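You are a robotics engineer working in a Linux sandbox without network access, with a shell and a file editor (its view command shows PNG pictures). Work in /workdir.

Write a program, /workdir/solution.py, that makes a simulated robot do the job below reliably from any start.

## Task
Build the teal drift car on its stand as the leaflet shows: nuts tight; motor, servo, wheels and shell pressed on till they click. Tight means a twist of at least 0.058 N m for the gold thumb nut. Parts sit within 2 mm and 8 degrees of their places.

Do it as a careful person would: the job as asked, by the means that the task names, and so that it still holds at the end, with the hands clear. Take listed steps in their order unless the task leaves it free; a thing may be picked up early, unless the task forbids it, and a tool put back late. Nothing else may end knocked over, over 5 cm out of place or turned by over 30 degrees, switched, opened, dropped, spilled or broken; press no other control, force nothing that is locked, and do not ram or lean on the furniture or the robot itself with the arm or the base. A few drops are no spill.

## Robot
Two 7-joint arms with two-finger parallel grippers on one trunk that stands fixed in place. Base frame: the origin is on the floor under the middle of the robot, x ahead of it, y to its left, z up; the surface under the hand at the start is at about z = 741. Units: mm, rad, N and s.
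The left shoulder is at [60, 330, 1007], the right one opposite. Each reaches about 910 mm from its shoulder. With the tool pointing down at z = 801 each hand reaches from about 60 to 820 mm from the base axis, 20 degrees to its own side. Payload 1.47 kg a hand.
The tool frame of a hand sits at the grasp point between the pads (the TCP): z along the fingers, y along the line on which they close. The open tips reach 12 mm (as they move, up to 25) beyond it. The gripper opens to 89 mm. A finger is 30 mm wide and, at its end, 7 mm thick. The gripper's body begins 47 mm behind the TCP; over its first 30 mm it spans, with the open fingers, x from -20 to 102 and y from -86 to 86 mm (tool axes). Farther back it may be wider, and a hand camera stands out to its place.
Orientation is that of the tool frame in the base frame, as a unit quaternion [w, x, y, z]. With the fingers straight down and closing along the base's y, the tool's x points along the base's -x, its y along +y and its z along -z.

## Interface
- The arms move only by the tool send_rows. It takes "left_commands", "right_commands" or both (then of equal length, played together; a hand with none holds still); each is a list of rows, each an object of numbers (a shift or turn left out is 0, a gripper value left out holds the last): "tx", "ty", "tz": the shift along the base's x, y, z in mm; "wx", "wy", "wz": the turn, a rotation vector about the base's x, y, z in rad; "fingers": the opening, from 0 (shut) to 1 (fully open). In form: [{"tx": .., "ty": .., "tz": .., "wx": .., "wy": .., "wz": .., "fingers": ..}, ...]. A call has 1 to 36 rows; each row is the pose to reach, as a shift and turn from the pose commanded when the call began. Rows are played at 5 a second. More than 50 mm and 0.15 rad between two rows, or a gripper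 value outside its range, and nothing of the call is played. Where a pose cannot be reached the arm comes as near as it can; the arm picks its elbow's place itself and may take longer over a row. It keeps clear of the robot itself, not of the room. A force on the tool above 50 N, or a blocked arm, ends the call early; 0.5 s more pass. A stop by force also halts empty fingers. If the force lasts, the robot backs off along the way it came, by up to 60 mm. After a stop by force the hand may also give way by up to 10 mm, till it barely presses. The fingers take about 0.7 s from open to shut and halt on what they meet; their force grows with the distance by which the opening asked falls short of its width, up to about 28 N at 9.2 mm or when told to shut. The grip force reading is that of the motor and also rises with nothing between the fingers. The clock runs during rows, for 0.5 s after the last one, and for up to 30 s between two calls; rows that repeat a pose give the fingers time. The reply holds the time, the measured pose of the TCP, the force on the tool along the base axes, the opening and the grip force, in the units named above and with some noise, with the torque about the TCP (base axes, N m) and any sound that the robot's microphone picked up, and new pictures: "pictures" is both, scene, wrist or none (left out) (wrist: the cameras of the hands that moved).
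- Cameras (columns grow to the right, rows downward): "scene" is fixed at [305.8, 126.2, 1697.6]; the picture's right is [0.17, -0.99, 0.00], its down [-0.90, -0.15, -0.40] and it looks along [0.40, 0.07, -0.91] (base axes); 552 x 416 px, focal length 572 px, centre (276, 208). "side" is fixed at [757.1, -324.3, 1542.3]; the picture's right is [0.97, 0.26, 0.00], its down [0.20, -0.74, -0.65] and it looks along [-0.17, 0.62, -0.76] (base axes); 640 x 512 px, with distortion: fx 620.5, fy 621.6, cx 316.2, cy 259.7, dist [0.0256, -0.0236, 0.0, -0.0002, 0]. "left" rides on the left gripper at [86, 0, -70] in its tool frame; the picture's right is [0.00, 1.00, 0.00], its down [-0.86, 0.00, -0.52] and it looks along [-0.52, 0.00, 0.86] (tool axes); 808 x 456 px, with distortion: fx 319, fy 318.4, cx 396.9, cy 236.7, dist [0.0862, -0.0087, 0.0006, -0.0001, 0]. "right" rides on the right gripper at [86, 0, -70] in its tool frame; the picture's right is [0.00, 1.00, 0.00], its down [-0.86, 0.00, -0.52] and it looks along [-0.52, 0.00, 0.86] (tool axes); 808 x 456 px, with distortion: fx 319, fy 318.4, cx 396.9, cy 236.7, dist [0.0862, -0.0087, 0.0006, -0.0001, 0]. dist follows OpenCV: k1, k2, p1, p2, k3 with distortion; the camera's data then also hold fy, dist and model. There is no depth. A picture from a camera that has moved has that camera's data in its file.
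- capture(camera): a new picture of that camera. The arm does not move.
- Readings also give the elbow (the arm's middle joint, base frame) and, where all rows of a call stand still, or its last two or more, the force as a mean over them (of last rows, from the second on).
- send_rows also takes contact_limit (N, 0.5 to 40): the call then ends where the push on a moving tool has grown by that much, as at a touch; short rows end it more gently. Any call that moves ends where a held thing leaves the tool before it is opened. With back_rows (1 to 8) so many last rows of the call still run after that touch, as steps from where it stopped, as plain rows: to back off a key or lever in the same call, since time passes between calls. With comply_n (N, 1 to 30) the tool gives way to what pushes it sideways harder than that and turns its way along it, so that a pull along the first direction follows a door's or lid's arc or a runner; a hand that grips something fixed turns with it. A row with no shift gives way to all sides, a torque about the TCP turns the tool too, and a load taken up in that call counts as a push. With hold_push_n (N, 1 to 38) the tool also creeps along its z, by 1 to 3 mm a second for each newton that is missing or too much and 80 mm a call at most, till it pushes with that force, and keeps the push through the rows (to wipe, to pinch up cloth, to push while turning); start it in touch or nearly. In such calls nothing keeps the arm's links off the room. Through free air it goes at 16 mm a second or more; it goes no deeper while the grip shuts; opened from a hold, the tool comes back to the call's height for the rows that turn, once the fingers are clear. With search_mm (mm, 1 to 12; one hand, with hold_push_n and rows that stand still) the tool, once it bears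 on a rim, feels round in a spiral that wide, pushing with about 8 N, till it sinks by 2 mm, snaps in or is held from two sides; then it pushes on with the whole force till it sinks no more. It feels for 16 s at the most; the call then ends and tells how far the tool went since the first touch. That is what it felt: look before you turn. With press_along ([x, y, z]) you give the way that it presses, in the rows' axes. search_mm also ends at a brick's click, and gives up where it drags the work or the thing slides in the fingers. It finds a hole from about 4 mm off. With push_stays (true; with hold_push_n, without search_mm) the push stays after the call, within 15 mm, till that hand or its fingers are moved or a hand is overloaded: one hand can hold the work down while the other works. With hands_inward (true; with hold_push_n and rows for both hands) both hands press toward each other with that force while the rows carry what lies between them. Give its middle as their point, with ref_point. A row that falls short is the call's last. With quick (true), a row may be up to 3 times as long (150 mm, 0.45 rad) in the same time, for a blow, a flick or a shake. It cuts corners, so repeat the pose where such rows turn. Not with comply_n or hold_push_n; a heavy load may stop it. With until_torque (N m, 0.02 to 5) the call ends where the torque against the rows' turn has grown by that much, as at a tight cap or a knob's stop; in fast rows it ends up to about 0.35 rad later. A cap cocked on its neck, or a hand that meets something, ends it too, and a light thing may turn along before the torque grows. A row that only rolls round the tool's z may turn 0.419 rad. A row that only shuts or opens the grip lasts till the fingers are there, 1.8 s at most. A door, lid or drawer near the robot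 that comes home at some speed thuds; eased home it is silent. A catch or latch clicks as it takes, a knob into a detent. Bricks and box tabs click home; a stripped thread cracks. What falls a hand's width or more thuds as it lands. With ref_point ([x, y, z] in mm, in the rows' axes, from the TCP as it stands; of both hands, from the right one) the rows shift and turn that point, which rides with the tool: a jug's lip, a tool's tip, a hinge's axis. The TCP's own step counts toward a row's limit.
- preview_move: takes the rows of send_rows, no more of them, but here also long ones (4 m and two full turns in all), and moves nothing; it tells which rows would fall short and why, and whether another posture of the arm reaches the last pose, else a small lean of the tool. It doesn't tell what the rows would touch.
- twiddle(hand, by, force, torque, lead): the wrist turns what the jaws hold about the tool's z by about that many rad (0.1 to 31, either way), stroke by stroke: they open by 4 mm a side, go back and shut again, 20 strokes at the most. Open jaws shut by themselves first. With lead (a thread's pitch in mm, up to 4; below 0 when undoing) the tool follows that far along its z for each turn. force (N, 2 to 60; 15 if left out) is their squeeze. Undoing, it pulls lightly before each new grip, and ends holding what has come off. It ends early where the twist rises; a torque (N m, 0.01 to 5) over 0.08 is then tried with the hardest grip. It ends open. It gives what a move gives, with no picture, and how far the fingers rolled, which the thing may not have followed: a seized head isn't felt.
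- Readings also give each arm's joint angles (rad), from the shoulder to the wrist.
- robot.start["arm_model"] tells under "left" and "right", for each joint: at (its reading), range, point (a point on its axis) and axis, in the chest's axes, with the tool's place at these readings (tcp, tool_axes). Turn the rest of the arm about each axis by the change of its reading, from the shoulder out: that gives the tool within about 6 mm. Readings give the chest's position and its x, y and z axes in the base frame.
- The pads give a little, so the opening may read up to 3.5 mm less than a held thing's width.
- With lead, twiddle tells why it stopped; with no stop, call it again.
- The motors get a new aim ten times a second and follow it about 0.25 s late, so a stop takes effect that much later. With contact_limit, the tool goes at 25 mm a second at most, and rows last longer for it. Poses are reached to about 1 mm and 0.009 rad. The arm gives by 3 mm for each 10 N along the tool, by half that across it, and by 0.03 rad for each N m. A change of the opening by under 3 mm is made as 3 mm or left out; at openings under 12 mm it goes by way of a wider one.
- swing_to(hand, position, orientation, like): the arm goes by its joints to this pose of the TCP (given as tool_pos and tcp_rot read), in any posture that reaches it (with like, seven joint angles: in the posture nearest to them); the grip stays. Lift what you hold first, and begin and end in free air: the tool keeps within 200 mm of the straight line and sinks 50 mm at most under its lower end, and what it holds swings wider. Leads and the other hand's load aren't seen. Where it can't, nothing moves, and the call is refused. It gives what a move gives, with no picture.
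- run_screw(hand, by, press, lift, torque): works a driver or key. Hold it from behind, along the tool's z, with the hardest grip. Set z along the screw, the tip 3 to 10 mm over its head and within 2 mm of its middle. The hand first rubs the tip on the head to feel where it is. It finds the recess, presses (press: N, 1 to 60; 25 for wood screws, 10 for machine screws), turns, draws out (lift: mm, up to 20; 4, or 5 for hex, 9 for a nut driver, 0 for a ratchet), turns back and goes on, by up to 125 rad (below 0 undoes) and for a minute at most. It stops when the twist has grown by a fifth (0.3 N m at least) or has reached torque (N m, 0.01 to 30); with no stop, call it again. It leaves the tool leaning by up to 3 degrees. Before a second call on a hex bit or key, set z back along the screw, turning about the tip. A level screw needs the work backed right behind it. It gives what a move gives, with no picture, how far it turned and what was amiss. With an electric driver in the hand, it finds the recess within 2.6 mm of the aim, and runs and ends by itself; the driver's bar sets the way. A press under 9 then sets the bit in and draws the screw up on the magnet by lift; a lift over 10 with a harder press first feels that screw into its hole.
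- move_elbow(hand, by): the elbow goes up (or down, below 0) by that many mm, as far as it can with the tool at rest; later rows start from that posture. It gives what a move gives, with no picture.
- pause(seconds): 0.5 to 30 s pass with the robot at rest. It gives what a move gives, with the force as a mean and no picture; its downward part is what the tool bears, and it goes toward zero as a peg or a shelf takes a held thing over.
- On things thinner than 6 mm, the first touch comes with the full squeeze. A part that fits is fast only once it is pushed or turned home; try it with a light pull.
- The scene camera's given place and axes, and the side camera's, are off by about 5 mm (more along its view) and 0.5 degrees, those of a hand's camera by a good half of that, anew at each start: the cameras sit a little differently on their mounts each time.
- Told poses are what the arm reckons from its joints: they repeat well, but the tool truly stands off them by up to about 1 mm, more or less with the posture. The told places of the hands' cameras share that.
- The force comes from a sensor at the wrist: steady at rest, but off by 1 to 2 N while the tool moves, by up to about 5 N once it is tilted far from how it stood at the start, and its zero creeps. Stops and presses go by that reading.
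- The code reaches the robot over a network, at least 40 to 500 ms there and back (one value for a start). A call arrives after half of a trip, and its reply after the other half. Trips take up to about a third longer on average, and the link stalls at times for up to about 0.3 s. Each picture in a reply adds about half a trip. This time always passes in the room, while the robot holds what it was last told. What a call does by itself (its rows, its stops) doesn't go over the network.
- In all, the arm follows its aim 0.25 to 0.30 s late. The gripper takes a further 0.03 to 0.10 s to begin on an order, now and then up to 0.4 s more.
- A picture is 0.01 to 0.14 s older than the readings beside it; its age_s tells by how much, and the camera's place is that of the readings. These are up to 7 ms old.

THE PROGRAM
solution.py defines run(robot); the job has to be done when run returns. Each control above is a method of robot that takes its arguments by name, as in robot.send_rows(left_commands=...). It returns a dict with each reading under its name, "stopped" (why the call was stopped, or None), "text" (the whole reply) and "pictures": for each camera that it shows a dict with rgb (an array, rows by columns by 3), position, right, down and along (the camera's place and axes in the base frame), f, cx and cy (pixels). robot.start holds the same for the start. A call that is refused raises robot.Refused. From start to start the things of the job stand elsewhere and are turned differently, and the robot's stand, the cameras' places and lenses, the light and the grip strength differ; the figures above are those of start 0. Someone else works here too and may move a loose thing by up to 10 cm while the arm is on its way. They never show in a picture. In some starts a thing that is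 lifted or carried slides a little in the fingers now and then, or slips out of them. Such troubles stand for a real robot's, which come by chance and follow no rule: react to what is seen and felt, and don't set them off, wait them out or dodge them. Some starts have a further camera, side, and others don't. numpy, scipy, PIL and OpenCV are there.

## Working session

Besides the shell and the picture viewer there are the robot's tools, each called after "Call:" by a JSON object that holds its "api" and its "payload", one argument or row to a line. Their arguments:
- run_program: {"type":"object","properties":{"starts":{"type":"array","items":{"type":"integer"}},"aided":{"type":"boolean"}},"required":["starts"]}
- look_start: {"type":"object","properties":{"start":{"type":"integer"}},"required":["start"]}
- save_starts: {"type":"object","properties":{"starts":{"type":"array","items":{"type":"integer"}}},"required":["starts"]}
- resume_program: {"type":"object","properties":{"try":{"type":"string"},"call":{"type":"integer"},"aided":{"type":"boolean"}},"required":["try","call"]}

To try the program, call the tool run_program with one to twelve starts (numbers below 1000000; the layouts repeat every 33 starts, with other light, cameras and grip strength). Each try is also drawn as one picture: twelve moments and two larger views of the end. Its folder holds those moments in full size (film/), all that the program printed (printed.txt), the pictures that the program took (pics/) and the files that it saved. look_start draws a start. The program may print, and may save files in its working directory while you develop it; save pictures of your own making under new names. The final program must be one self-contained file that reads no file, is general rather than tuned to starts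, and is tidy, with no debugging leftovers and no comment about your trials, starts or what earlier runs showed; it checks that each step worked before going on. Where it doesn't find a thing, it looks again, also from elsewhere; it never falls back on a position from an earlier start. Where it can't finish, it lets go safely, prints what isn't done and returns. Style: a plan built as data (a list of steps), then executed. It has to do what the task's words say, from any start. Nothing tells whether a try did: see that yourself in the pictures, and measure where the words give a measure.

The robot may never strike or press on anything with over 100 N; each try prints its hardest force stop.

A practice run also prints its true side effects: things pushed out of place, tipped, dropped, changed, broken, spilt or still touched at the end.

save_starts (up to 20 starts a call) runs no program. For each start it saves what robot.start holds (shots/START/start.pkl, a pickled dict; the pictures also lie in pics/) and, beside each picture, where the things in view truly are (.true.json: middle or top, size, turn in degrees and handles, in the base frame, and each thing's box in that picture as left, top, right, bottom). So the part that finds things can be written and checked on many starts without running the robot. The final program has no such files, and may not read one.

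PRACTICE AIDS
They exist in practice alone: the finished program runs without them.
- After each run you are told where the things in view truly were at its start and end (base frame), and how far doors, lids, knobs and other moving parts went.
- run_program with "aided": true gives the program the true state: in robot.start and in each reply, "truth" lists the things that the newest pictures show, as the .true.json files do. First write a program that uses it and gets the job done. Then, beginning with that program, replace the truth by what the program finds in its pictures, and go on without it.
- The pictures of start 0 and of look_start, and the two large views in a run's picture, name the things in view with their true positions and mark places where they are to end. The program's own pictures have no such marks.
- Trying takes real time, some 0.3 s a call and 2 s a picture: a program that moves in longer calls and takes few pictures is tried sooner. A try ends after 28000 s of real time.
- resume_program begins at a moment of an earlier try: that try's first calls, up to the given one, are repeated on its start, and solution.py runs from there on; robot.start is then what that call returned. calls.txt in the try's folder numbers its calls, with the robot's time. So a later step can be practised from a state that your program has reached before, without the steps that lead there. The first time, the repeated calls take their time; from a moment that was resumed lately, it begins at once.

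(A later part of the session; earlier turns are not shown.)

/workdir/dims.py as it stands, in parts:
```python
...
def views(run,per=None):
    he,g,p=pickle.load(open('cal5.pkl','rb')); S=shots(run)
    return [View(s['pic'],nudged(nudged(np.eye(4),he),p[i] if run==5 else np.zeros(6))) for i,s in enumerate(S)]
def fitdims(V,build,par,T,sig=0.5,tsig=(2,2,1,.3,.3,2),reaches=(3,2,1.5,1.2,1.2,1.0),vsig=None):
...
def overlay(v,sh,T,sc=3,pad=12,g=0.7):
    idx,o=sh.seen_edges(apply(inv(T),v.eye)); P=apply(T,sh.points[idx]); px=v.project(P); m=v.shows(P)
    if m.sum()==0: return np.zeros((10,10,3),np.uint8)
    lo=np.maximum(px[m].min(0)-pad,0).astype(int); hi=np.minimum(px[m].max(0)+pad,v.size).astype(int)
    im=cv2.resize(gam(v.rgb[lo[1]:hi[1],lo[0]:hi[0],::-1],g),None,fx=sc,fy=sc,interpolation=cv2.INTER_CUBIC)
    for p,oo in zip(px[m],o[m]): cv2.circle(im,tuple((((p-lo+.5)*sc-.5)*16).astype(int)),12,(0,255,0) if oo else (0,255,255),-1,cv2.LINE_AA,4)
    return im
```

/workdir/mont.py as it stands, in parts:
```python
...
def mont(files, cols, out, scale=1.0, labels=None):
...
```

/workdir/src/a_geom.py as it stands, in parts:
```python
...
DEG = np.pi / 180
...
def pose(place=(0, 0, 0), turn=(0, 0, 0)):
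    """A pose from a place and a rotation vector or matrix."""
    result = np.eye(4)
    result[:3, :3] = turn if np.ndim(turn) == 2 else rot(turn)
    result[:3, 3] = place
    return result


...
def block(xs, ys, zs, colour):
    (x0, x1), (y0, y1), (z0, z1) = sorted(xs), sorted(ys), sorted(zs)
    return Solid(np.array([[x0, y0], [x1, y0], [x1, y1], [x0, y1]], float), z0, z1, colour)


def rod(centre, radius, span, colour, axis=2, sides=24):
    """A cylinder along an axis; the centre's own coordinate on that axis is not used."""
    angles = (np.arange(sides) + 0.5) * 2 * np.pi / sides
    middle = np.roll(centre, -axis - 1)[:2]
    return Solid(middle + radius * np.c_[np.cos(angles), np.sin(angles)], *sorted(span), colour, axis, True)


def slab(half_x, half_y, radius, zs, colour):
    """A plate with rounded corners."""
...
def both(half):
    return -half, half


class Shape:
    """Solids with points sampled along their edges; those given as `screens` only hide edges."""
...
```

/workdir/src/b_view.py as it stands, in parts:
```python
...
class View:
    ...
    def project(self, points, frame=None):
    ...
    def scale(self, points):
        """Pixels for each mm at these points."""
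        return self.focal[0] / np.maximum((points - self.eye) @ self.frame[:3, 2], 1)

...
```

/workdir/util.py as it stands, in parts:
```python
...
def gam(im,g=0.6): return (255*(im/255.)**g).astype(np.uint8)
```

```bash
cd /workdir; cat lib0.py; cat dims.py; cat dim_ch.py; cat gridcal.py; cat meas.py; cat util.py mont.py; cat exp.py
```

```text
import numpy as np, pickle, cv2, time
from scipy.spatial.transform import Rotation as Rot
np.set_printoptions(precision=2,suppress=True,linewidth=200)
DOWN=np.array([[-1,0,0],[0,1,0],[0,0,-1.]])
FAR=np.array([[1,0,0],[0,-1,0],[0,0,-1.]])
def q2R(q): return Rot.from_quat([q[1],q[2],q[3],q[0]]).as_matrix()
def R2q(R): q=Rot.from_matrix(R).as_quat(); return [float(q[3]),float(q[0]),float(q[1]),float(q[2])]
def rz(a): return Rot.from_euler('z',a,degrees=True).as_matrix()
def ry(a): return Rot.from_euler('y',a,degrees=True).as_matrix()
def rx(a): return Rot.from_euler('x',a,degrees=True).as_matrix()
def skew(a): return np.array([[0,-a[2],a[1]],[a[2],0,-a[0]],[-a[1],a[0],0.]])
def logR(R): return cv2.Rodrigues(R)[0].ravel()
def expR(w): return cv2.Rodrigues(np.asarray(w,float))[0]
class Kin:
    def __init__(s,m,chest):
        s.a=np.array(m['axis'],float); s.a/=np.linalg.norm(s.a,axis=1)[:,None]
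        s.p=np.array(m['point'],float)+chest; s.at=np.array(m['at']); s.lim=np.array(m['range'])
        s.tcp=np.array(m['tcp'])+chest; s.R=expR(logR(np.array(m['tool_axes']).T)); 
        U,_,V=np.linalg.svd(np.array(m['tool_axes']).T); s.R=U@V
    def fk(s,q):
        R=np.eye(3);t=np.zeros(3);A=np.empty((7,3));P=np.empty((7,3))
        for i in range(7):
            A[i]=R@s.a[i];P[i]=R@s.p[i]+t
            R=R@expR(s.a[i]*(q[i]-s.at[i])); t=P[i]-R@s.p[i]
        return R@s.tcp+t,R@s.R,A,P
    def ik(s,p,R,q,ref=None,it=60):
        q=np.array(q,float)
        for k in range(it):
            P,Rk,A,O=s.fk(q)
            e=np.r_[(p-P)/300,Rot.from_matrix(R@Rk.T).as_rotvec()]
            J=np.vstack([np.cross(A,P-O).T/300,A.T])
            Ji=J.T@np.linalg.inv(J@J.T+(1e-4+0.05*e@e)*np.eye(6))
            d=Ji@e
            if ref is not None and k<it-10:
                g=np.zeros(7); g[2]=-q[2]
                d+=0.5*(g-Ji@J@g)
            q=np.clip(q+d*min(1,0.4/max(1e-9,abs(d).max())),s.lim[:,0]+.05,s.lim[:,1]-.05)
        P,Rk,_,_=s.fk(q)
        return q,np.linalg.norm(p-P)+300*np.linalg.norm(Rot.from_matrix(R@Rk.T).as_rotvec())
CAM=np.array([86,0,-70.])
_a=np.array([-0.5172,0,0.8559]);_a/=np.linalg.norm(_a)
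RC=np.array([[0,1,0],np.cross(_a,[0,1,0]),_a]).T   # camera axes in tool frame (right, down, along)
def look_pose(c,target,right):
    a=np.array(target,float)-c; a/=np.linalg.norm(a); r=np.array(right,float); r-=a*(r@a); r/=np.linalg.norm(r)
    R=np.array([r,np.cross(a,r),a]).T@RC.T
    return np.array(c)-R@CAM,R
class B:
    def __init__(s,robot):
        s.r=robot; s.last=robot.start; s.n=0; s.log=[]
        if 'arm_model' in robot.start:
            s.K={h:Kin(robot.start['arm_model'][h],np.array([0,0,1007.])) for h in ('left','right')}
    def pose(s,h): return np.array(s.last[h+'_tool_pos'],float), q2R(s.last[h+'_tcp_rot'])
    def best(s,h,p,R):
        sg=-1 if h=='left' else 1; best=None
        az=np.arctan2(p[1]+sg*330,p[0]-60)
        for j7 in (0,-2,2):
          for j5 in (0,-1.2,1.2):
            q,e=s.K[h].ik(np.array(p,float),R,[sg*az,0.3,0,1.5,j5,1.3,j7],ref=1)
            c=e+abs(q[2])*.1+abs(q[4])*.05+0.01*abs(q[6])
            if best is None or c<best[0]: best=(c,q,e)
        return best[1],best[2]
    def swing(s,h,p,R):
        q,e=s.best(h,p,R)
        try: s.last=s.r.swing_to(hand=h,position=[float(x) for x in p],orientation=R2q(R),like=[float(x) for x in q])
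        except s.r.Refused as ex: print('REFUSED',h,p,q,e,ex); return False
        print('swing',h,np.round(p),'want',q,round(e,2),'got',s.last[h+'_joint angles'],s.pose(h)[0]-p)
        return True
    def go(s,h,p,R,f=None,hold=1,step=45,**kw):
        p0,R0=s.pose(h); d=np.array(p,float)-p0; w=Rot.from_matrix(R@R0.T).as_rotvec()
        n=int(max(1,np.ceil(np.linalg.norm(d)/step),np.ceil(np.linalg.norm(w)/0.14)))
        rows=[]
        for k in list(range(1,n+1))+[n]*hold:
            r=dict(zip(['tx','ty','tz','wx','wy','wz'],[float(x) for x in np.r_[d,w]*k/n]))
            if f is not None: r['fingers']=f
            rows.append(r)
        s.last=s.r.send_rows(**{h+'_commands':rows},**kw)
        p1,R1=s.pose(h)
        print('go',h,np.round(p),'err',np.round(p1-p,1),round(np.linalg.norm(Rot.from_matrix(R@R1.T).as_rotvec()),3),s.last['stopped'],s.last[h+'_joint angles'],s.last[h+'_wrist_force'],s.last[h+'_gripper_width'])
        return s.last
    def shot(s,h,tag=''):
        r=s.r.capture(camera=h); s.n+=1
        d={k:v for k,v in s.last.items() if k!='pictures'}; d['pic']=r['pictures'][h]; d['truth']=r.get('truth'); d['cam']=h; d['tag']=tag
        pickle.dump(d,open(f'shot{s.n:02d}.pkl','wb'))
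        return d
def split(R,h,p):
    z=R[:,2]; ax=np.cross([0,0,-1.],z); n=np.linalg.norm(ax)
    t=ax/n*np.arctan2(n,-z[2]) if n>1e-9 else np.zeros(3)
    x=(expR(t).T@R)[:,0]; yaw=np.arctan2(x[1],x[0])
    az=np.arctan2(p[1]-(330 if h=='left' else -330),p[0]-60)
    return t,az+(yaw-az+np.pi)%(2*np.pi)-np.pi
def join(t,yaw): return expR(t)@expR([0,0,yaw])@FAR
def move(s,h,p,R,f=None,hold=1,quiet=False,**kw):
    p=np.array(p,float); p0,R0=s.pose(h); t0,y0=split(R0,h,p0); t1,y1=split(R,h,p)
    n=int(max(1,np.ceil(np.linalg.norm(p-p0)/45),np.ceil((np.linalg.norm(t1-t0)+abs(y1-y0))/0.14)))
    P=[(p0+(p-p0)*k/n,join(t0+(t1-t0)*k/n,y0+(y1-y0)*k/n)) for k in list(range(1,n+1))+[n]*hold]
    while P:
        m=len(P) if len(P)<=20 else 18
        C,P=P[:m],P[m:]; p0,R0=s.pose(h); rows=[]
        for a,Ra in C:
            r=dict(zip(['tx','ty','tz','wx','wy','wz'],[float(x) for x in np.r_[a-p0,Rot.from_matrix(Ra@R0.T).as_rotvec()]]))
            if f is not None: r['fingers']=f
            rows.append(r)
        s.last=s.r.send_rows(**{h+'_commands':rows},**kw)
        if s.last['stopped']: break
    p1,R1=s.pose(h); e=np.linalg.norm(Rot.from_matrix(R@R1.T).as_rotvec())
    if not quiet or s.last['stopped'] or np.linalg.norm(p1-p)>3 or e>.03:
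        print('move',h,np.round(p),'err',np.round(p1-p,1),round(e,3),s.last['stopped'],s.last[h+'_joint angles'],s.last[h+'_wrist_force'],s.last[h+'_gripper_width'])
    return s.last
B.move=move
def truth(st,name): return [t for t in st['truth'] if name in t['name']]
import sys
exec(open('src/a_geom.py').read()); exec(open('src/b_view.py').read())
from util import *
np.set_printoptions(precision=2,suppress=True,linewidth=200)
def views(run,per=None):
    he,g,p=pickle.load(open('cal5.pkl','rb')); S=shots(run)
    return [View(s['pic'],nudged(nudged(np.eye(4),he),p[i] if run==5 else np.zeros(6))) for i,s in enumerate(S)]
def fitdims(V,build,par,T,sig=0.5,tsig=(2,2,1,.3,.3,2),reaches=(3,2,1.5,1.2,1.2,1.0),vsig=None):
    keys=list(par); x0=np.array([par[k] for k in keys],float); x=x0.copy(); T0=T; n=len(keys); nv=len(V); dv=np.zeros((nv,3))
    for reach in reaches:
        sh=build(**dict(zip(keys,x))); dP=[]
        for e in np.eye(n):
            c=build(**dict(zip(keys,x+1e-3*e))).corners; d=(c-sh.corners)*1e3
            dP.append(d[sh.ends[:,0]]*(1-sh.share)+d[sh.ends[:,1]]*sh.share)
        dP=np.array(dP); J=[];E=[];W=[]
        for k,v in enumerate(V):
            idx,o=sh.seen_edges(apply(inv(T),v.eye)); m=v.shows(apply(T,sh.points[idx])); idx=idx[m];o=o[m]
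            if len(idx)<10: continue
            px,nr,w=find_edges(v,apply(T,sh.points[idx])+dv[k],sh.tangents[idx]@T[:3,:3].T,reach)
            f=lambda s:((v.project(apply(nudged(T,s[:6]),sh.points[idx]+np.tensordot(s[9:],dP[:,idx],1))+dv[k]+s[6:9])-px)*nr).sum(1)
            e,j=jacobian(f,9+n); jj=np.zeros((len(e),6+n+3*nv)); jj[:,:6]=j[:,:6]; jj[:,6:6+n]=j[:,9:]; jj[:,6+n+3*k:9+n+3*k]=j[:,6:9]
            J.append(jj);E.append(e);W.append(w*np.where(o,1,.5))
        J=np.vstack(J);E=np.concatenate(E);W=np.concatenate(W)
        pw=1/np.r_[tsig,np.full(n,sig),np.full(3*nv,vsig or 0.12)]**2; off=np.r_[step_between(T0,T),x-x0,dv.ravel()]; s=np.zeros(len(pw))
        for tol in np.geomspace(reach,.35,6):
            w=W/(1+((E+J@s)/tol)**2)**2/.5**2; H=(J.T*w)@J+np.diag(pw); s=-np.linalg.solve(H,(J.T*w)@E+pw*off)
        T=nudged(T,s[:6]); x=x+s[6:6+n]; dv+=s[6+n:].reshape(-1,3)
    sd=np.sqrt(np.diag(np.linalg.inv(H)))[6:6+n]
    print('pose',T[:3,3],rotvec(T)/DEG,'mad',np.median(abs((E+J@s)[W>.2])).round(3))
    print(', '.join(f'{k}={v:.2f}'+('?' if s>.12 else '') for k,v,s in zip(keys,x,sd)))
    return build(**dict(zip(keys,x))),T
def overlay(v,sh,T,sc=3,pad=12,g=0.7):
    idx,o=sh.seen_edges(apply(inv(T),v.eye)); P=apply(T,sh.points[idx]); px=v.project(P); m=v.shows(P)
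    if m.sum()==0: return np.zeros((10,10,3),np.uint8)
    lo=np.maximum(px[m].min(0)-pad,0).astype(int); hi=np.minimum(px[m].max(0)+pad,v.size).astype(int)
    im=cv2.resize(gam(v.rgb[lo[1]:hi[1],lo[0]:hi[0],::-1],g),None,fx=sc,fy=sc,interpolation=cv2.INTER_CUBIC)
    for p,oo in zip(px[m],o[m]): cv2.circle(im,tuple((((p-lo+.5)*sc-.5)*16).astype(int)),12,(0,255,0) if oo else (0,255,255),-1,cv2.LINE_AA,4)
    return im
from dims import *
P=dict(th=1.6,hl=72.5,hw=15,fw=16.5,fx=-62,w0=-17,w1=21,ww=25,hr=4.6,wt=1.0,sx=-32,sw=5.8,sl=11.8,bx=-5.5,bw=7.8,bl=21.8,ex=13,ew=7.8,el=13.3,mx=62.5,mw=7.8,ml=12.3,my=0,
 f0=-51.5,f1=-39.5,r0=39.5,r1=52.5,by=9,bz=14.5,pf=-45.8,pr=49.8,prad=2.6,pz=24.5,s0=-18.8,s1=27.8,hz=12.7,hrad=3,srad=1.8,sz=23,px=-67.3,py=10,pinr=1.25,pinz=12,
 af=-45.8,ar=45.8,az=8,d0=20,d1=22.5,dr=4,str_=1.5,st=29,k0=17,kw=2.5,kz=13,kl=3,gx=53,gz=9,gr=6.5,g0=-15,g1=-13,c0=25.3,c1=28.3,cz=4,cx0=-20.5,cx1=24.5)
def build(**p):
    g=type('P',(),p); S=[]
    S+=[block(both(g.hl),both(g.hw),(0,g.th),'dark'),block((-g.hl,g.fx),both(g.fw),(0,g.th),'dark'),block((g.w0,g.w1),both(g.ww),(0,g.th),'dark')]
    for x,w,l,y in ((g.sx,g.sw,g.sl,0),(g.bx,g.bw,g.bl,0),(g.ex,g.ew,g.el,0),(g.mx,g.mw,g.ml,g.my)):
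        for s in (-1,1):
            S+=[block((x+s*w,x+s*(w+g.wt)),(y-l-g.wt,y+l+g.wt),(g.th-.3,g.hr),'dark'),block((x-w-.3,x+w+.3),(y+s*l,y+s*(l+g.wt)),(g.th-.3,g.hr),'dark')]
    S+=[block((g.f0,g.f1),both(g.by),(g.th,g.bz),'blue'),block((g.r0,g.r1),both(g.by),(g.th,g.bz),'blue')]
    S+=[rod((x,0,0),g.prad,(g.bz,g.pz),'black') for x in (g.pf,g.pr)]
    for x in (g.s0,g.s1): S+=[rod((x,0,0),g.hrad,(g.th,g.hz),'blue'),rod((x,0,0),g.srad,(g.hz,g.sz),'white')]
    for s in (-1,1):
        S+=[rod((g.px,s*g.py,0),g.pinr,(g.th,g.pinz),'white'),block((g.cx0,g.cx1),(s*g.c0,s*g.c1),(-4,g.cz),'white')]
        for x in (g.af,g.ar): S+=[rod((x,0,g.az),g.dr,(s*g.d0,s*g.d1),'white',1),rod((x,0,g.az),g.str_,(s*g.d1,s*g.st),'white',1),block((x-g.kw,x+g.kw),(s*g.k0,s*g.d0),(g.kl,g.kz),'blue')]
    S+=[rod((g.gx,0,g.gz),g.gr,(g.g0,g.g1),'white',1)]
    return Shape(S)
V=views(5); T=pose((655.5,125,797))
use=[V[i] for i in (1,2,3,4,5,6,7,8,9,10,11,12,13,14,15,16,17,18,19,20,21,22,23)]
sh,T=fitdims(use,build,P,T,sig=0.8,tsig=(1,1,.5,.3,.3,1),reaches=(4,3,2,1.5,1.2,1.0))
mont([overlay(V[i],sh,T,2.3) for i in (15,20)],1,'v/m.png')
from util import *
from cam0 import *
from scipy.optimize import least_squares
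def ridge(rgb):
    g=rgb.astype(np.float32).mean(2); bg=cv2.medianBlur(rgb,9).astype(np.float32); b=bg.mean(2)
    r=(b-cv2.GaussianBlur(g,(0,0),0.7))/(b+1)
    lv=np.percentile(b,70)
    ok=(b>0.7*lv)&((bg.max(2)-bg.min(2))/b<0.2)&(cv2.dilate(b,np.ones((7,7)))-cv2.erode(b,np.ones((7,7)))<0.12*b)
    return r*ok, ok
def gridpts(g,I,ax,t):
    # g: x0,y0,angle(1/100 rad),spacing,z
    a=np.where(ax==0,I*g[3],t); b=np.where(ax==0,t,I*g[5]); c,s=np.cos(g[2]/100),np.sin(g[2]/100)
    return np.c_[g[0]+a*c-b*s,g[1]+a*s+b*c,np.full(len(a),g[4])]
def calibrate(cams,g0,verbose=True,free=True):
    L=[(i,0,t) for i in range(-3,4) for t in np.arange(-330,330,5.) if 8<t%50<42]+[(i,1,t) for i in range(-7,7) for t in np.arange(-155,160,5.) if 8<t%50<42]
    I,ax,t=np.array(L).T; RR=[ridge(c.rgb) for c in cams]; N=len(cams)
    he=np.zeros(6); g=np.array(g0,float); per=np.zeros((N,6))
    for it,w in enumerate((6,4,2.5,1.5,1.5,1.0)):
        obs=[]
        for k,c0 in enumerate(cams):
            c=c0.moved(he).moved(per[k]); P=gridpts(g,I,ax,t); uv=c.proj(P); tg=c.proj(gridpts(g,I,ax,t+.1))-uv
            dep=(P-c.c)@c.R[:,2]; rng=np.linalg.norm(P-c.c,axis=1)
            m=(dep>30)&(uv[:,0]>8)&(uv[:,0]<800)&(uv[:,1]>8)&(uv[:,1]<448)&(rng<380)
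            idx=np.where(m)[0]; uv=uv[m]; tg=tg[m]; tg/=np.linalg.norm(tg,axis=1)[:,None]; n=np.c_[-tg[:,1],tg[:,0]]
            s=np.linspace(-1,1,41)[None]*(w*319/dep[m]+1)[:,None]; pr=0
            for o in (-2,-1,0,1,2):
                q=uv[:,None]+s[...,None]*n[:,None]+o*tg[:,None]; pr=pr+mc(RR[k][0],[q[...,1],q[...,0]],order=1)/5
            j=pr.argmax(1); a=np.arange(len(j)); good=(pr[a,j]>0.02)&(j>1)&(j<39)
            ww=np.maximum(pr-0.5*pr[a,j][:,None],0)*(abs(s-s[a,j][:,None])<2); sm=(ww*s).sum(1)/(ww.sum(1)+1e-9)
            obs.append((idx[good],(uv+sm[:,None]*n)[good],n[good]))
        def res(k,he,g,p):
            idx,q,n=obs[k]; return ((cams[k].moved(he).moved(p).proj(gridpts(g,I[idx],ax[idx],t[idx]))-q)*n).sum(1)
        for gn in range(4):
            n=12+6*N; H=np.zeros((n,n)); b=np.zeros(n); rs=[]
            for k in range(N):
                x=np.r_[he,g,per[k]]; f=lambda x:res(k,x[:6],x[6:12],x[12:]); r=f(x); rs.append(r)
                J=np.array([(f(x+1e-3*e)-r)/1e-3 for e in np.eye(18)]).T; sc=max(0.15,w*0.3 if it<3 else 0.2); wt=1/(1+(r/sc)**2)/0.3**2
                ii=np.r_[0:12,12+6*k:18+6*k]; H[np.ix_(ii,ii)]+=J.T@(J*wt[:,None]); b[ii]+=J.T@(wt*r)
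            pw=np.r_[np.ones(6)*.01,0,0,0,0,1e-2 if it>2 else 1,0,np.tile([4,4,4,100,100,100],N)*(1 if it>1 and free else 1e4)]
            x=np.r_[he,g,per.ravel()]; x0=np.r_[np.zeros(6),g0,np.zeros(6*N)]
            x=x-np.linalg.solve(H+np.diag(pw+1e-9),b+pw*(x-x0)); he,g,per=x[:6],x[6:12],x[12:].reshape(N,6)
        r=np.concatenate(rs)
        if verbose: print(w,len(r),'mad',np.median(abs(r)).round(3),he,g)
    return he,g,per
if __name__=='__main__':
    S=shots(5); cams=[Cam(s['pic']) for s in S]
    he,g,per=calibrate(cams,[664,150,0,51,742,50])
    print('in tool',RC@he[:3],RC@he[3:]*0.573)
    for s,c,p in zip(S,cams,per): print(s['tag'].ljust(24),c.R@p[:3],c.R@p[3:]*10, 'tcp', c.R@p[:3]+np.cross(c.R@p[3:]/100,s['left_tool_pos']-c.c))
    pickle.dump((he,g,per),open('cal5.pkl','wb'))
from util import *
from cam0 import *
def load(run,cal):
    S=shots(run); he,g,per=pickle.load(open(cal,'rb'))
    return [Cam(s['pic']).moved(he).moved(p) for s,p in zip(S,per)]
def sheet(c,O,a,b,ra,rb,res=8,g=0.65,step=10):
    O=np.array(O,float);a=np.array(a,float);b=np.array(b,float)
    im=gam(c.ortho(O+a*ra[0]+b*rb[1],a,-b,ra[1]-ra[0],rb[1]-rb[0],res),g); ov=im.copy()
    for v in range(int(np.ceil(ra[0]/step))*step,ra[1],step):
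        x=int((v-ra[0])*res); cv2.line(ov,(x,0),(x,im.shape[0]),(0,255,255),1); cv2.putText(im,str(v),(x+2,12),0,0.45,(0,0,255),1);cv2.putText(ov,str(v),(x+2,12),0,0.45,(0,0,255),1)
    for v in range(int(np.ceil(rb[0]/step))*step,rb[1],step):
        y=int((rb[1]-v)*res); cv2.line(ov,(0,y),(im.shape[1],y),(0,255,255),1); cv2.putText(im,str(v),(2,y-2),0,0.45,(0,0,255),1);cv2.putText(ov,str(v),(2,y-2),0,0.45,(0,0,255),1)
    return cv2.addWeighted(im,0.7,ov,0.3,0)
import pickle,glob,cv2,numpy as np
from mont import mont
def shots(run):
    d=glob.glob(f'/workdir/runs/{run:03d}_*')[0]
    return [pickle.load(open(f,'rb')) for f in sorted(glob.glob(d+'/shot*.pkl'),key=lambda f:int(f.split('shot')[-1][:-4]))]
def bgr(s): return np.ascontiguousarray((s['pic']['rgb'] if 'pic' in s else s['rgb'])[:,:,::-1])
def gam(im,g=0.6): return (255*(im/255.)**g).astype(np.uint8)
import sys, cv2, numpy as np
def mont(files, cols, out, scale=1.0, labels=None):
    ims=[cv2.imread(f) if isinstance(f,str) else f for f in files]
    ims=[cv2.resize(i,None,fx=scale,fy=scale,interpolation=cv2.INTER_AREA if scale<1 else cv2.INTER_CUBIC) for i in ims]
    h=max(i.shape[0] for i in ims); w=max(i.shape[1] for i in ims)
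    rows=(len(ims)+cols-1)//cols
    M=np.zeros((rows*h,cols*w,3),np.uint8)
    for k,i in enumerate(ims):
        r,c=divmod(k,cols); M[r*h:r*h+i.shape[0],c*w:c*w+i.shape[1]]=i
        if labels: cv2.putText(M,str(labels[k]),(c*w+4,r*h+16),0,0.55,(0,255,255),1,cv2.LINE_AA)
    cv2.imwrite(out,M)
def run(robot):
    b=B(robot)
    b.swing('right',[420,-330,1000],FAR)
    b.swing('left',[550,200,950],FAR)
    b.shot('scene','both'); b.shot('side','both')
    p,R=look_pose(np.array([400,-350,1150.]),[350,260,1130],[1,0,0])
    b.swing('right',p,R); b.shot('right','left arm')
    p,R=look_pose(np.array([800,-100,1130.]),[450,230,1130],[1,1,0])
    b.swing('right',p,R); b.shot('right','left arm')
    b.swing('right',[400,-400,1000],FAR)
    b.swing('left',[600,150,1000],rx(-50)@FAR); b.shot('scene','tilt'); b.shot('side','tilt')
    b.swing('left',[600,100,900],rz(-90)@FAR); b.shot('scene','low'); b.shot('side','low')
```

View /workdir/start0/pics/000_scene.png

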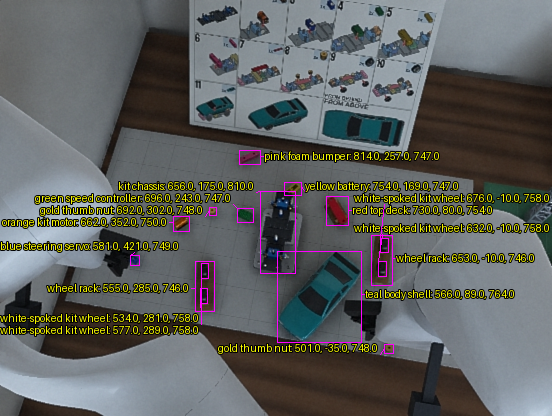

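View /workdir/start0/pics/000_left.png

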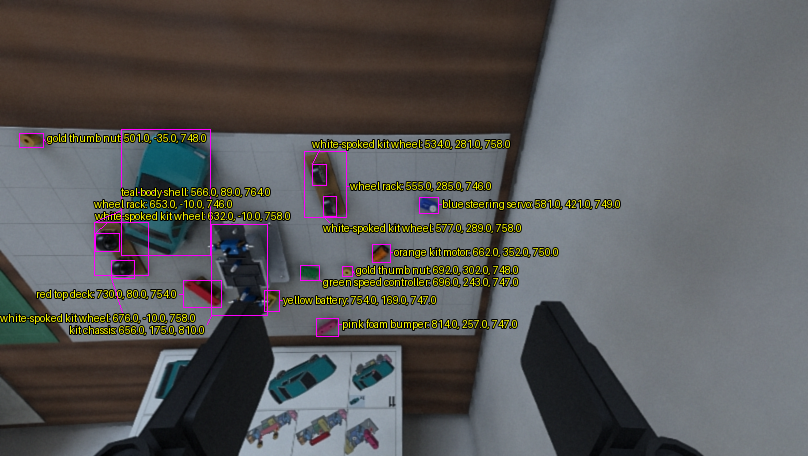

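```bash
cd /workdir; ls v; cat shots/0/pics/000_scene.true.json | head -60; ls shots/0/pics; cat runs/007*/printed.txt | tail -20
```

```text
m.png
m2.png
{"time_s": 0.0, "things": [{"name": "green speed controller", "centre": [696.0, 243.0, 747.0], "size": [26.0, 15.0, 11.0], "yaw": 74.0, "tilt": 0, "foot_top_z": [742.0, 753.0], "box": [237, 208, 253, 222]}, {"name": "yellow battery", "centre": [754.0, 169.0, 747.0], "size": [43.0, 15.0, 11.0], "yaw": -38.0, "tilt": 0, "foot_top_z": [742.0, 753.0], "box": [284, 182, 301, 195]}, {"name": "pink foam bumper", "centre": [814.0, 257.0, 747.0], "size": [42.0, 10.0, 10.0], "yaw": 127.0, "tilt": 0, "foot_top_z": [742.0, 752.0], "box": [239, 150, 260, 164]}, {"name": "red top deck", "centre": [730.0, 80.0, 754.0], "size": [16.0, 56.0, 2.0], "yaw": -54.0, "tilt": 0, "foot_top_z": [753.0, 755.0], "box": [326, 196, 348, 225]}, {"name": "orange kit motor", "centre": [662.0, 352.0, 750.0], "size": [28.0, 15.0, 16.0], "yaw": -43.0, "tilt": 0, "foot_top_z": [742.0, 758.0], "box": [173, 216, 189, 231]}, {"name": "blue steering servo", "centre": [581.0, 421.0, 749.0], "size": [23.0, 11.0, 14.0], "yaw": 67.0, "tilt": 0, "foot_top_z": [742.0, 756.0], "box": [130, 255, 139, 265]}, {"name": "gold thumb nut", "centre": [692.0, 302.0, 748.0], "size": [13.0, 13.0, 12.0], "yaw": 158.0, "tilt": 0, "foot_top_z": [742.0, 754.0], "box": [209, 207, 216, 215]}, {"name": "gold thumb nut", "centre": [501.0, -35.0, 748.0], "size": [13.0, 13.0, 12.0], "yaw": 90.0, "tilt": 0, "foot_top_z": [742.0, 754.0], "box": [384, 344, 393, 353]}, {"name": "white-spoked kit wheel", "centre": [534.0, 281.0, 758.0], "size": [25.0, 25.0, 9.0], "yaw": 11.0, "tilt": 90, "foot_top_z": [745.0, 772.0], "box": [200, 288, 207, 303]}, {"name": "white-spoked kit wheel", "centre":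 [577.0, 289.0, 758.0], "size": [25.0, 25.0, 9.0], "yaw": 11.0, "tilt": 90, "foot_top_z": [745.0, 772.0], "box": [201, 263, 208, 278]}, {"name": "white-spoked kit wheel", "centre": [632.0, -10.0, 758.0], "size": [25.0, 25.0, 9.0], "yaw": -179.0, "tilt": 90, "foot_top_z": [745.0, 772.0], "box": [378, 261, 386, 276]}, {"name": "white-spoked kit wheel", "centre": [676.0, -10.0, 758.0], "size": [25.0, 25.0, 9.0], "yaw": -179.0, "tilt": 90, "foot_top_z": [745.0, 772.0], "box": [380, 238, 388, 252]}, {"name": "teal body shell", "centre": [566.0, 89.0, 764.0], "size": [62.0, 156.0, 44.0], "yaw": -121.0, "tilt": 0, "foot_top_z": [742.0, 786.0], "box": [277, 251, 361, 342]}, {"name": "wheel rack", "centre": [653.0, -10.0, 746.0], "size": [30.0, 88.0, 9.0], "yaw": -89.0, "tilt": 0, "foot_top_z": [742.0, 751.0], "box": [371, 235, 392, 285]}, {"name": "wheel rack", "centre": [555.0, 285.0, 746.0], "size": [30.0, 88.0, 9.0], "yaw": -79.0, "tilt": 0, "foot_top_z": [742.0, 751.0], "box": [195, 261, 214, 311]}, {"name": "kit chassis", "centre": [656.0, 175.0, 810.0], "size": [50.0, 145.0, 26.0], "yaw": -90.0, "tilt": 0, "foot_top_z": [797.0, 823.0], "box": [260, 191, 295, 273]}]}000_left.json
000_left.png
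000_left.true.json
000_right.json
000_right.png
000_right.true.json
000_scene.json
000_scene.png
000_scene.true.json
000_side.json
000_side.png
000_side.true.json
swing right [ 420 -330 1000] want [-0.   -0.39 -0.    2.33 -0.    1.2   0.  ] 0.0 got [0.005, -0.391, -0.007, 2.33, 0.0, 1.204, -0.003] [ 0.1 -0.1 -0.1]
swing left [550 200 950] want [ 0.26  0.14 -0.    1.92 -0.    1.08  0.26] 0.0 got [0.204, 0.136, 0.059, 1.927, -0.01, 1.077, 0.267] [-0.1 -0.1  0. ]
REFUSED right [ 391.48 -247.24 1109.21] [-0.5   0.16 -0.    2.42  1.39  2.3  -2.49] 6.196486044907294e-13 it found no way there; nothing moved
REFUSED right [ 724.05  -28.39 1092.6 ] [ 0.27  1.51 -0.71  0.43  2.92  2.27 -1.29] 131.2526445523984 it found no way there; nothing moved
swing right [ 400 -400 1000] want [-0.2  -0.44  0.    2.37 -0.    1.21 -0.2 ] 0.0 got [-0.19, -0.436, -0.01, 2.367, -0.003, 1.213, -0.195] [0.3 1.2 0.1]
swing left [ 600  150 1000] want [ 0.02  0.28  0.    1.79  0.94  1.25 -0.38] 0.0 got [0.007, 0.276, 0.016, 1.789, 0.935, 1.241, -0.379] [-0.1 -0.1 -0.1]
swing left [600 100 900] want [ 0.4   0.45 -0.    1.64 -0.    1.06 -1.17] 0.0 got [0.375, 0.454, 0.031, 1.628, -0.012, 1.061, -1.162] [ 0.4 -0.6  0.2]
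```

```bash
cd /workdir; cat > t.py <<'E'
from dims import *
V=views(6)
P=dict(motor=((627,402,750),range(0,4)),bumper=((636,335,747),range(4,7)),esc=((702,273,747),(7,8)),servo=((564,247,749),(9,10)),bat=((499,123,747),(11,12,13)),nut=((465,87,748),(11,12,13)),deck=((761,-12,754),(17,18,19)),wheel=((626,185,758),(14,15,16)))
ims=[];L=[]
for k,(p,idx) in P.items():
    for i in idx:
        v=V[i]; c=v.project(np.array(p,float)); r=int(v.scale(np.array(p,float))*(32 if k in('deck','bat','bumper') else 20))
        im=cv2.getRectSubPix(np.ascontiguousarray(v.rgb[:,:,::-1]),(2*r,2*r),tuple(c)); ims.append(gam(cv2.resize(im,(280,280),interpolation=cv2.INTER_CUBIC),.75)); L.append(f'{k}{i} {v.scale(np.array(p,float)):.1f}')
mont(ims,6,'v/m.png',1,L)
E
python3 t.py
```

```text
(no output)
```

View /workdir/v/m.png

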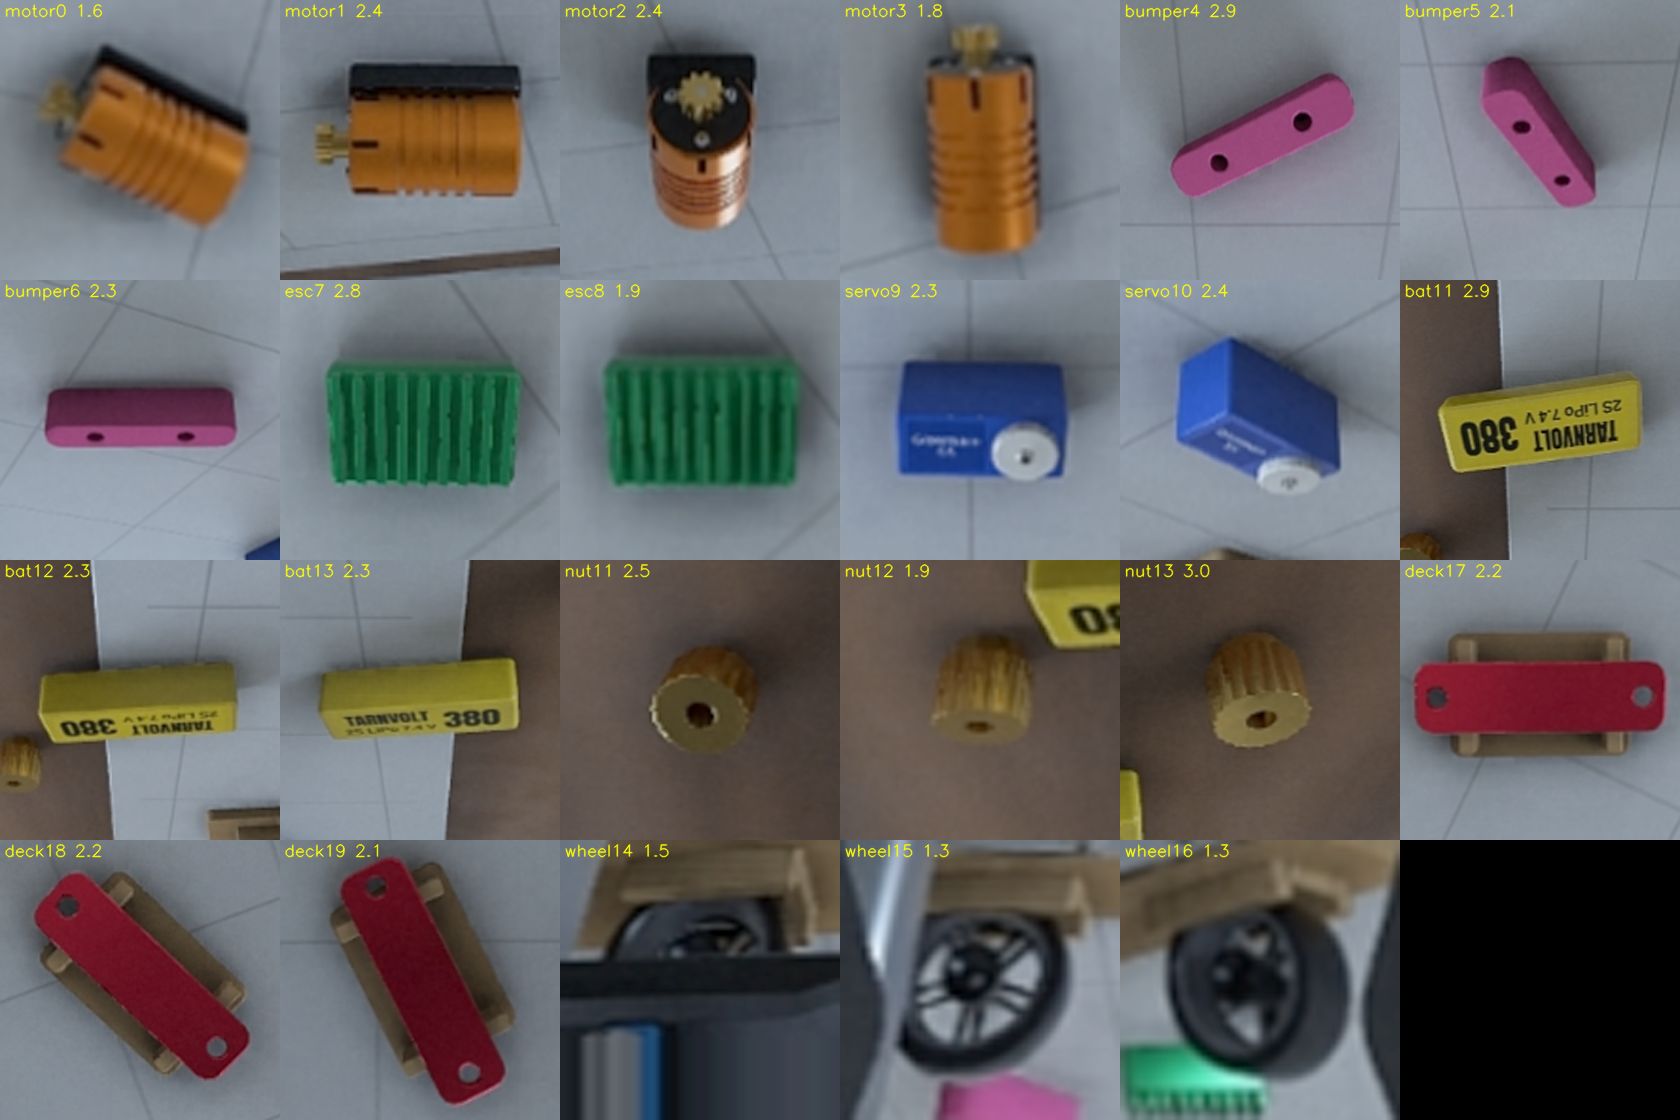

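```bash
cd /workdir; cat > dim_parts.py <<'E'
from dims import *
V=views(6); ims=[]
def go(name,idx,build,par,p,yaw,tsig=(2,2,.05,.05,.05,3),sig=.6):
    print(name)
    sh,T=fitdims([V[i] for i in idx],build,par,pose(p,Z*yaw*DEG),sig=sig,tsig=tsig,reaches=(4,3,2,1.5,1.2,1.0))
    for i in idx:
        im=overlay(V[i],sh,T,4); s=330/max(im.shape[:2]); ims.append(cv2.resize(im,None,fx=s,fy=s,interpolation=cv2.INTER_AREA))
def N(p): return type('P',(),p)
def motor(**p):
    g=N(p); return Shape([block(both(g.l),both(g.w),(0,g.h),'black'),rod((0,0,g.cz),g.r,(-g.c0,g.c1),'orange',0),rod((0,0,g.cz),g.pr,(g.p0,g.p1),'gold',0)])
go('motor',(0,1,2,3),motor,dict(l=11.8,w=7.4,h=4,cz=8.7,r=7.2,c0=11.8,c1=11.5,pr=3,p0=13.7,p1=16.2),np.array([627,402,742])-2.2*np.array([np.cos(-.244),np.sin(-.244),0]),-14)
def bumper(**p):
    g=N(p); return Shape([slab(g.l,g.w,g.r,(0,g.h),'pink')]+[rod((s*g.x,0,0),g.hr,(g.h-.01,g.h+.01),'black') for s in (-1,1)])
go('bumper',(4,5,6),bumper,dict(l=21,w=5,r=3.5,h=10,x=10,hr=1.9),(636,335,742),-65)
def box(**p):
    g=N(p); return Shape([slab(g.l,g.w,g.r,(0,g.h),'pink')])
go('esc',(7,8),box,dict(l=13,w=7.5,h=11,r=.8),(702,273,742),139)
go('bat',(11,12,13),box,dict(l=21.5,w=7.5,h=11,r=1),(499,123,742),-172)
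def servo(**p):
    g=N(p); return Shape([block(both(g.l),both(g.w),(0,g.h),'blue'),rod((g.x,0,0),g.r,(g.h0,g.h1),'white')])
go('servo',(9,10),servo,dict(l=11.4,w=5.4,h=12.3,x=6,r=4.2,h0=12.8,h1=14),(564,247,742),-1)
def nut(**p):
    g=N(p); return Shape([rod((0,0,0),g.r,(0,g.h),'gold'),rod((0,0,0),g.hr,(g.h-.01,g.h+.01),'black')])
go('nut',(11,12,13),nut,dict(r=6.5,h=12,hr=2.1),(465,87,740),0,tsig=(2,2,.05,.05,.05,.05))
def deck(**p):
    g=N(p); return Shape([slab(g.l,g.w,g.r,(g.z,g.h),'red')]+[rod((s*g.x,0,0),g.hr,(g.h-.01,g.h+.01),'black') for s in (-1,1)]+[slab(g.rl,g.rw,2,(0,g.rh),'tan')]+[block((s*g.a,s*g.b),both(g.c),(g.rh,g.rz),'tan') for s in (-1,1)])
go('deck',(17,18,19),deck,dict(l=28,w=8,r=3,z=11,h=13,x=23.2,hr=2.5,rl=22,rw=15,rh=3,a=15,b=18.5,c=13,rz=11),(761,-12,742),26)
mont(ims,5,'v/m.png')
E
python3 dim_parts.py
```

```text
motor
pose [625.02 402.25 742.02] [  0.     0.   -14.36] mad 0.219
l=11.83, w=7.38, h=3.84, cz=8.83, r=7.02, c0=11.41, c1=11.41, pr=2.74, p0=13.94, p1=16.23
bumper
pose [636.62 335.1  741.99] [  0.01  -0.   -64.77] mad 0.158
l=20.95, w=4.96, r=3.38?, h=9.76, x=10.00, hr=1.89
esc
pose [702.34 272.65 742.  ] [ -0.    -0.   138.78] mad 0.155
l=12.69, w=7.01, h=10.86?, r=0.94?
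bat
pose [499.06 122.38 742.11] [  -0.01    0.   -172.37] mad 0.226
l=21.35, w=7.18, h=9.94, r=1.47?
servo
pose [564.34 246.81 742.01] [-0.    0.   -1.22] mad 0.114
l=11.28, w=5.19, h=12.47, x=5.79, r=4.38, h0=12.83, h1=14.27
nut
pose [465.58  86.68 740.  ] [-0. -0. -0.] mad 0.173
r=6.42, h=11.77, hr=1.93
deck
pose [761.27 -12.72 742.  ] [ 0.01 -0.   26.18] mad 0.203
l=28.08, w=8.02, r=3.99?, z=11.12?, h=12.66?, x=23.11, hr=2.20, rl=21.40, rw=14.90, rh=3.30?, a=15.02, b=18.59, c=12.87, rz=11.05?
```

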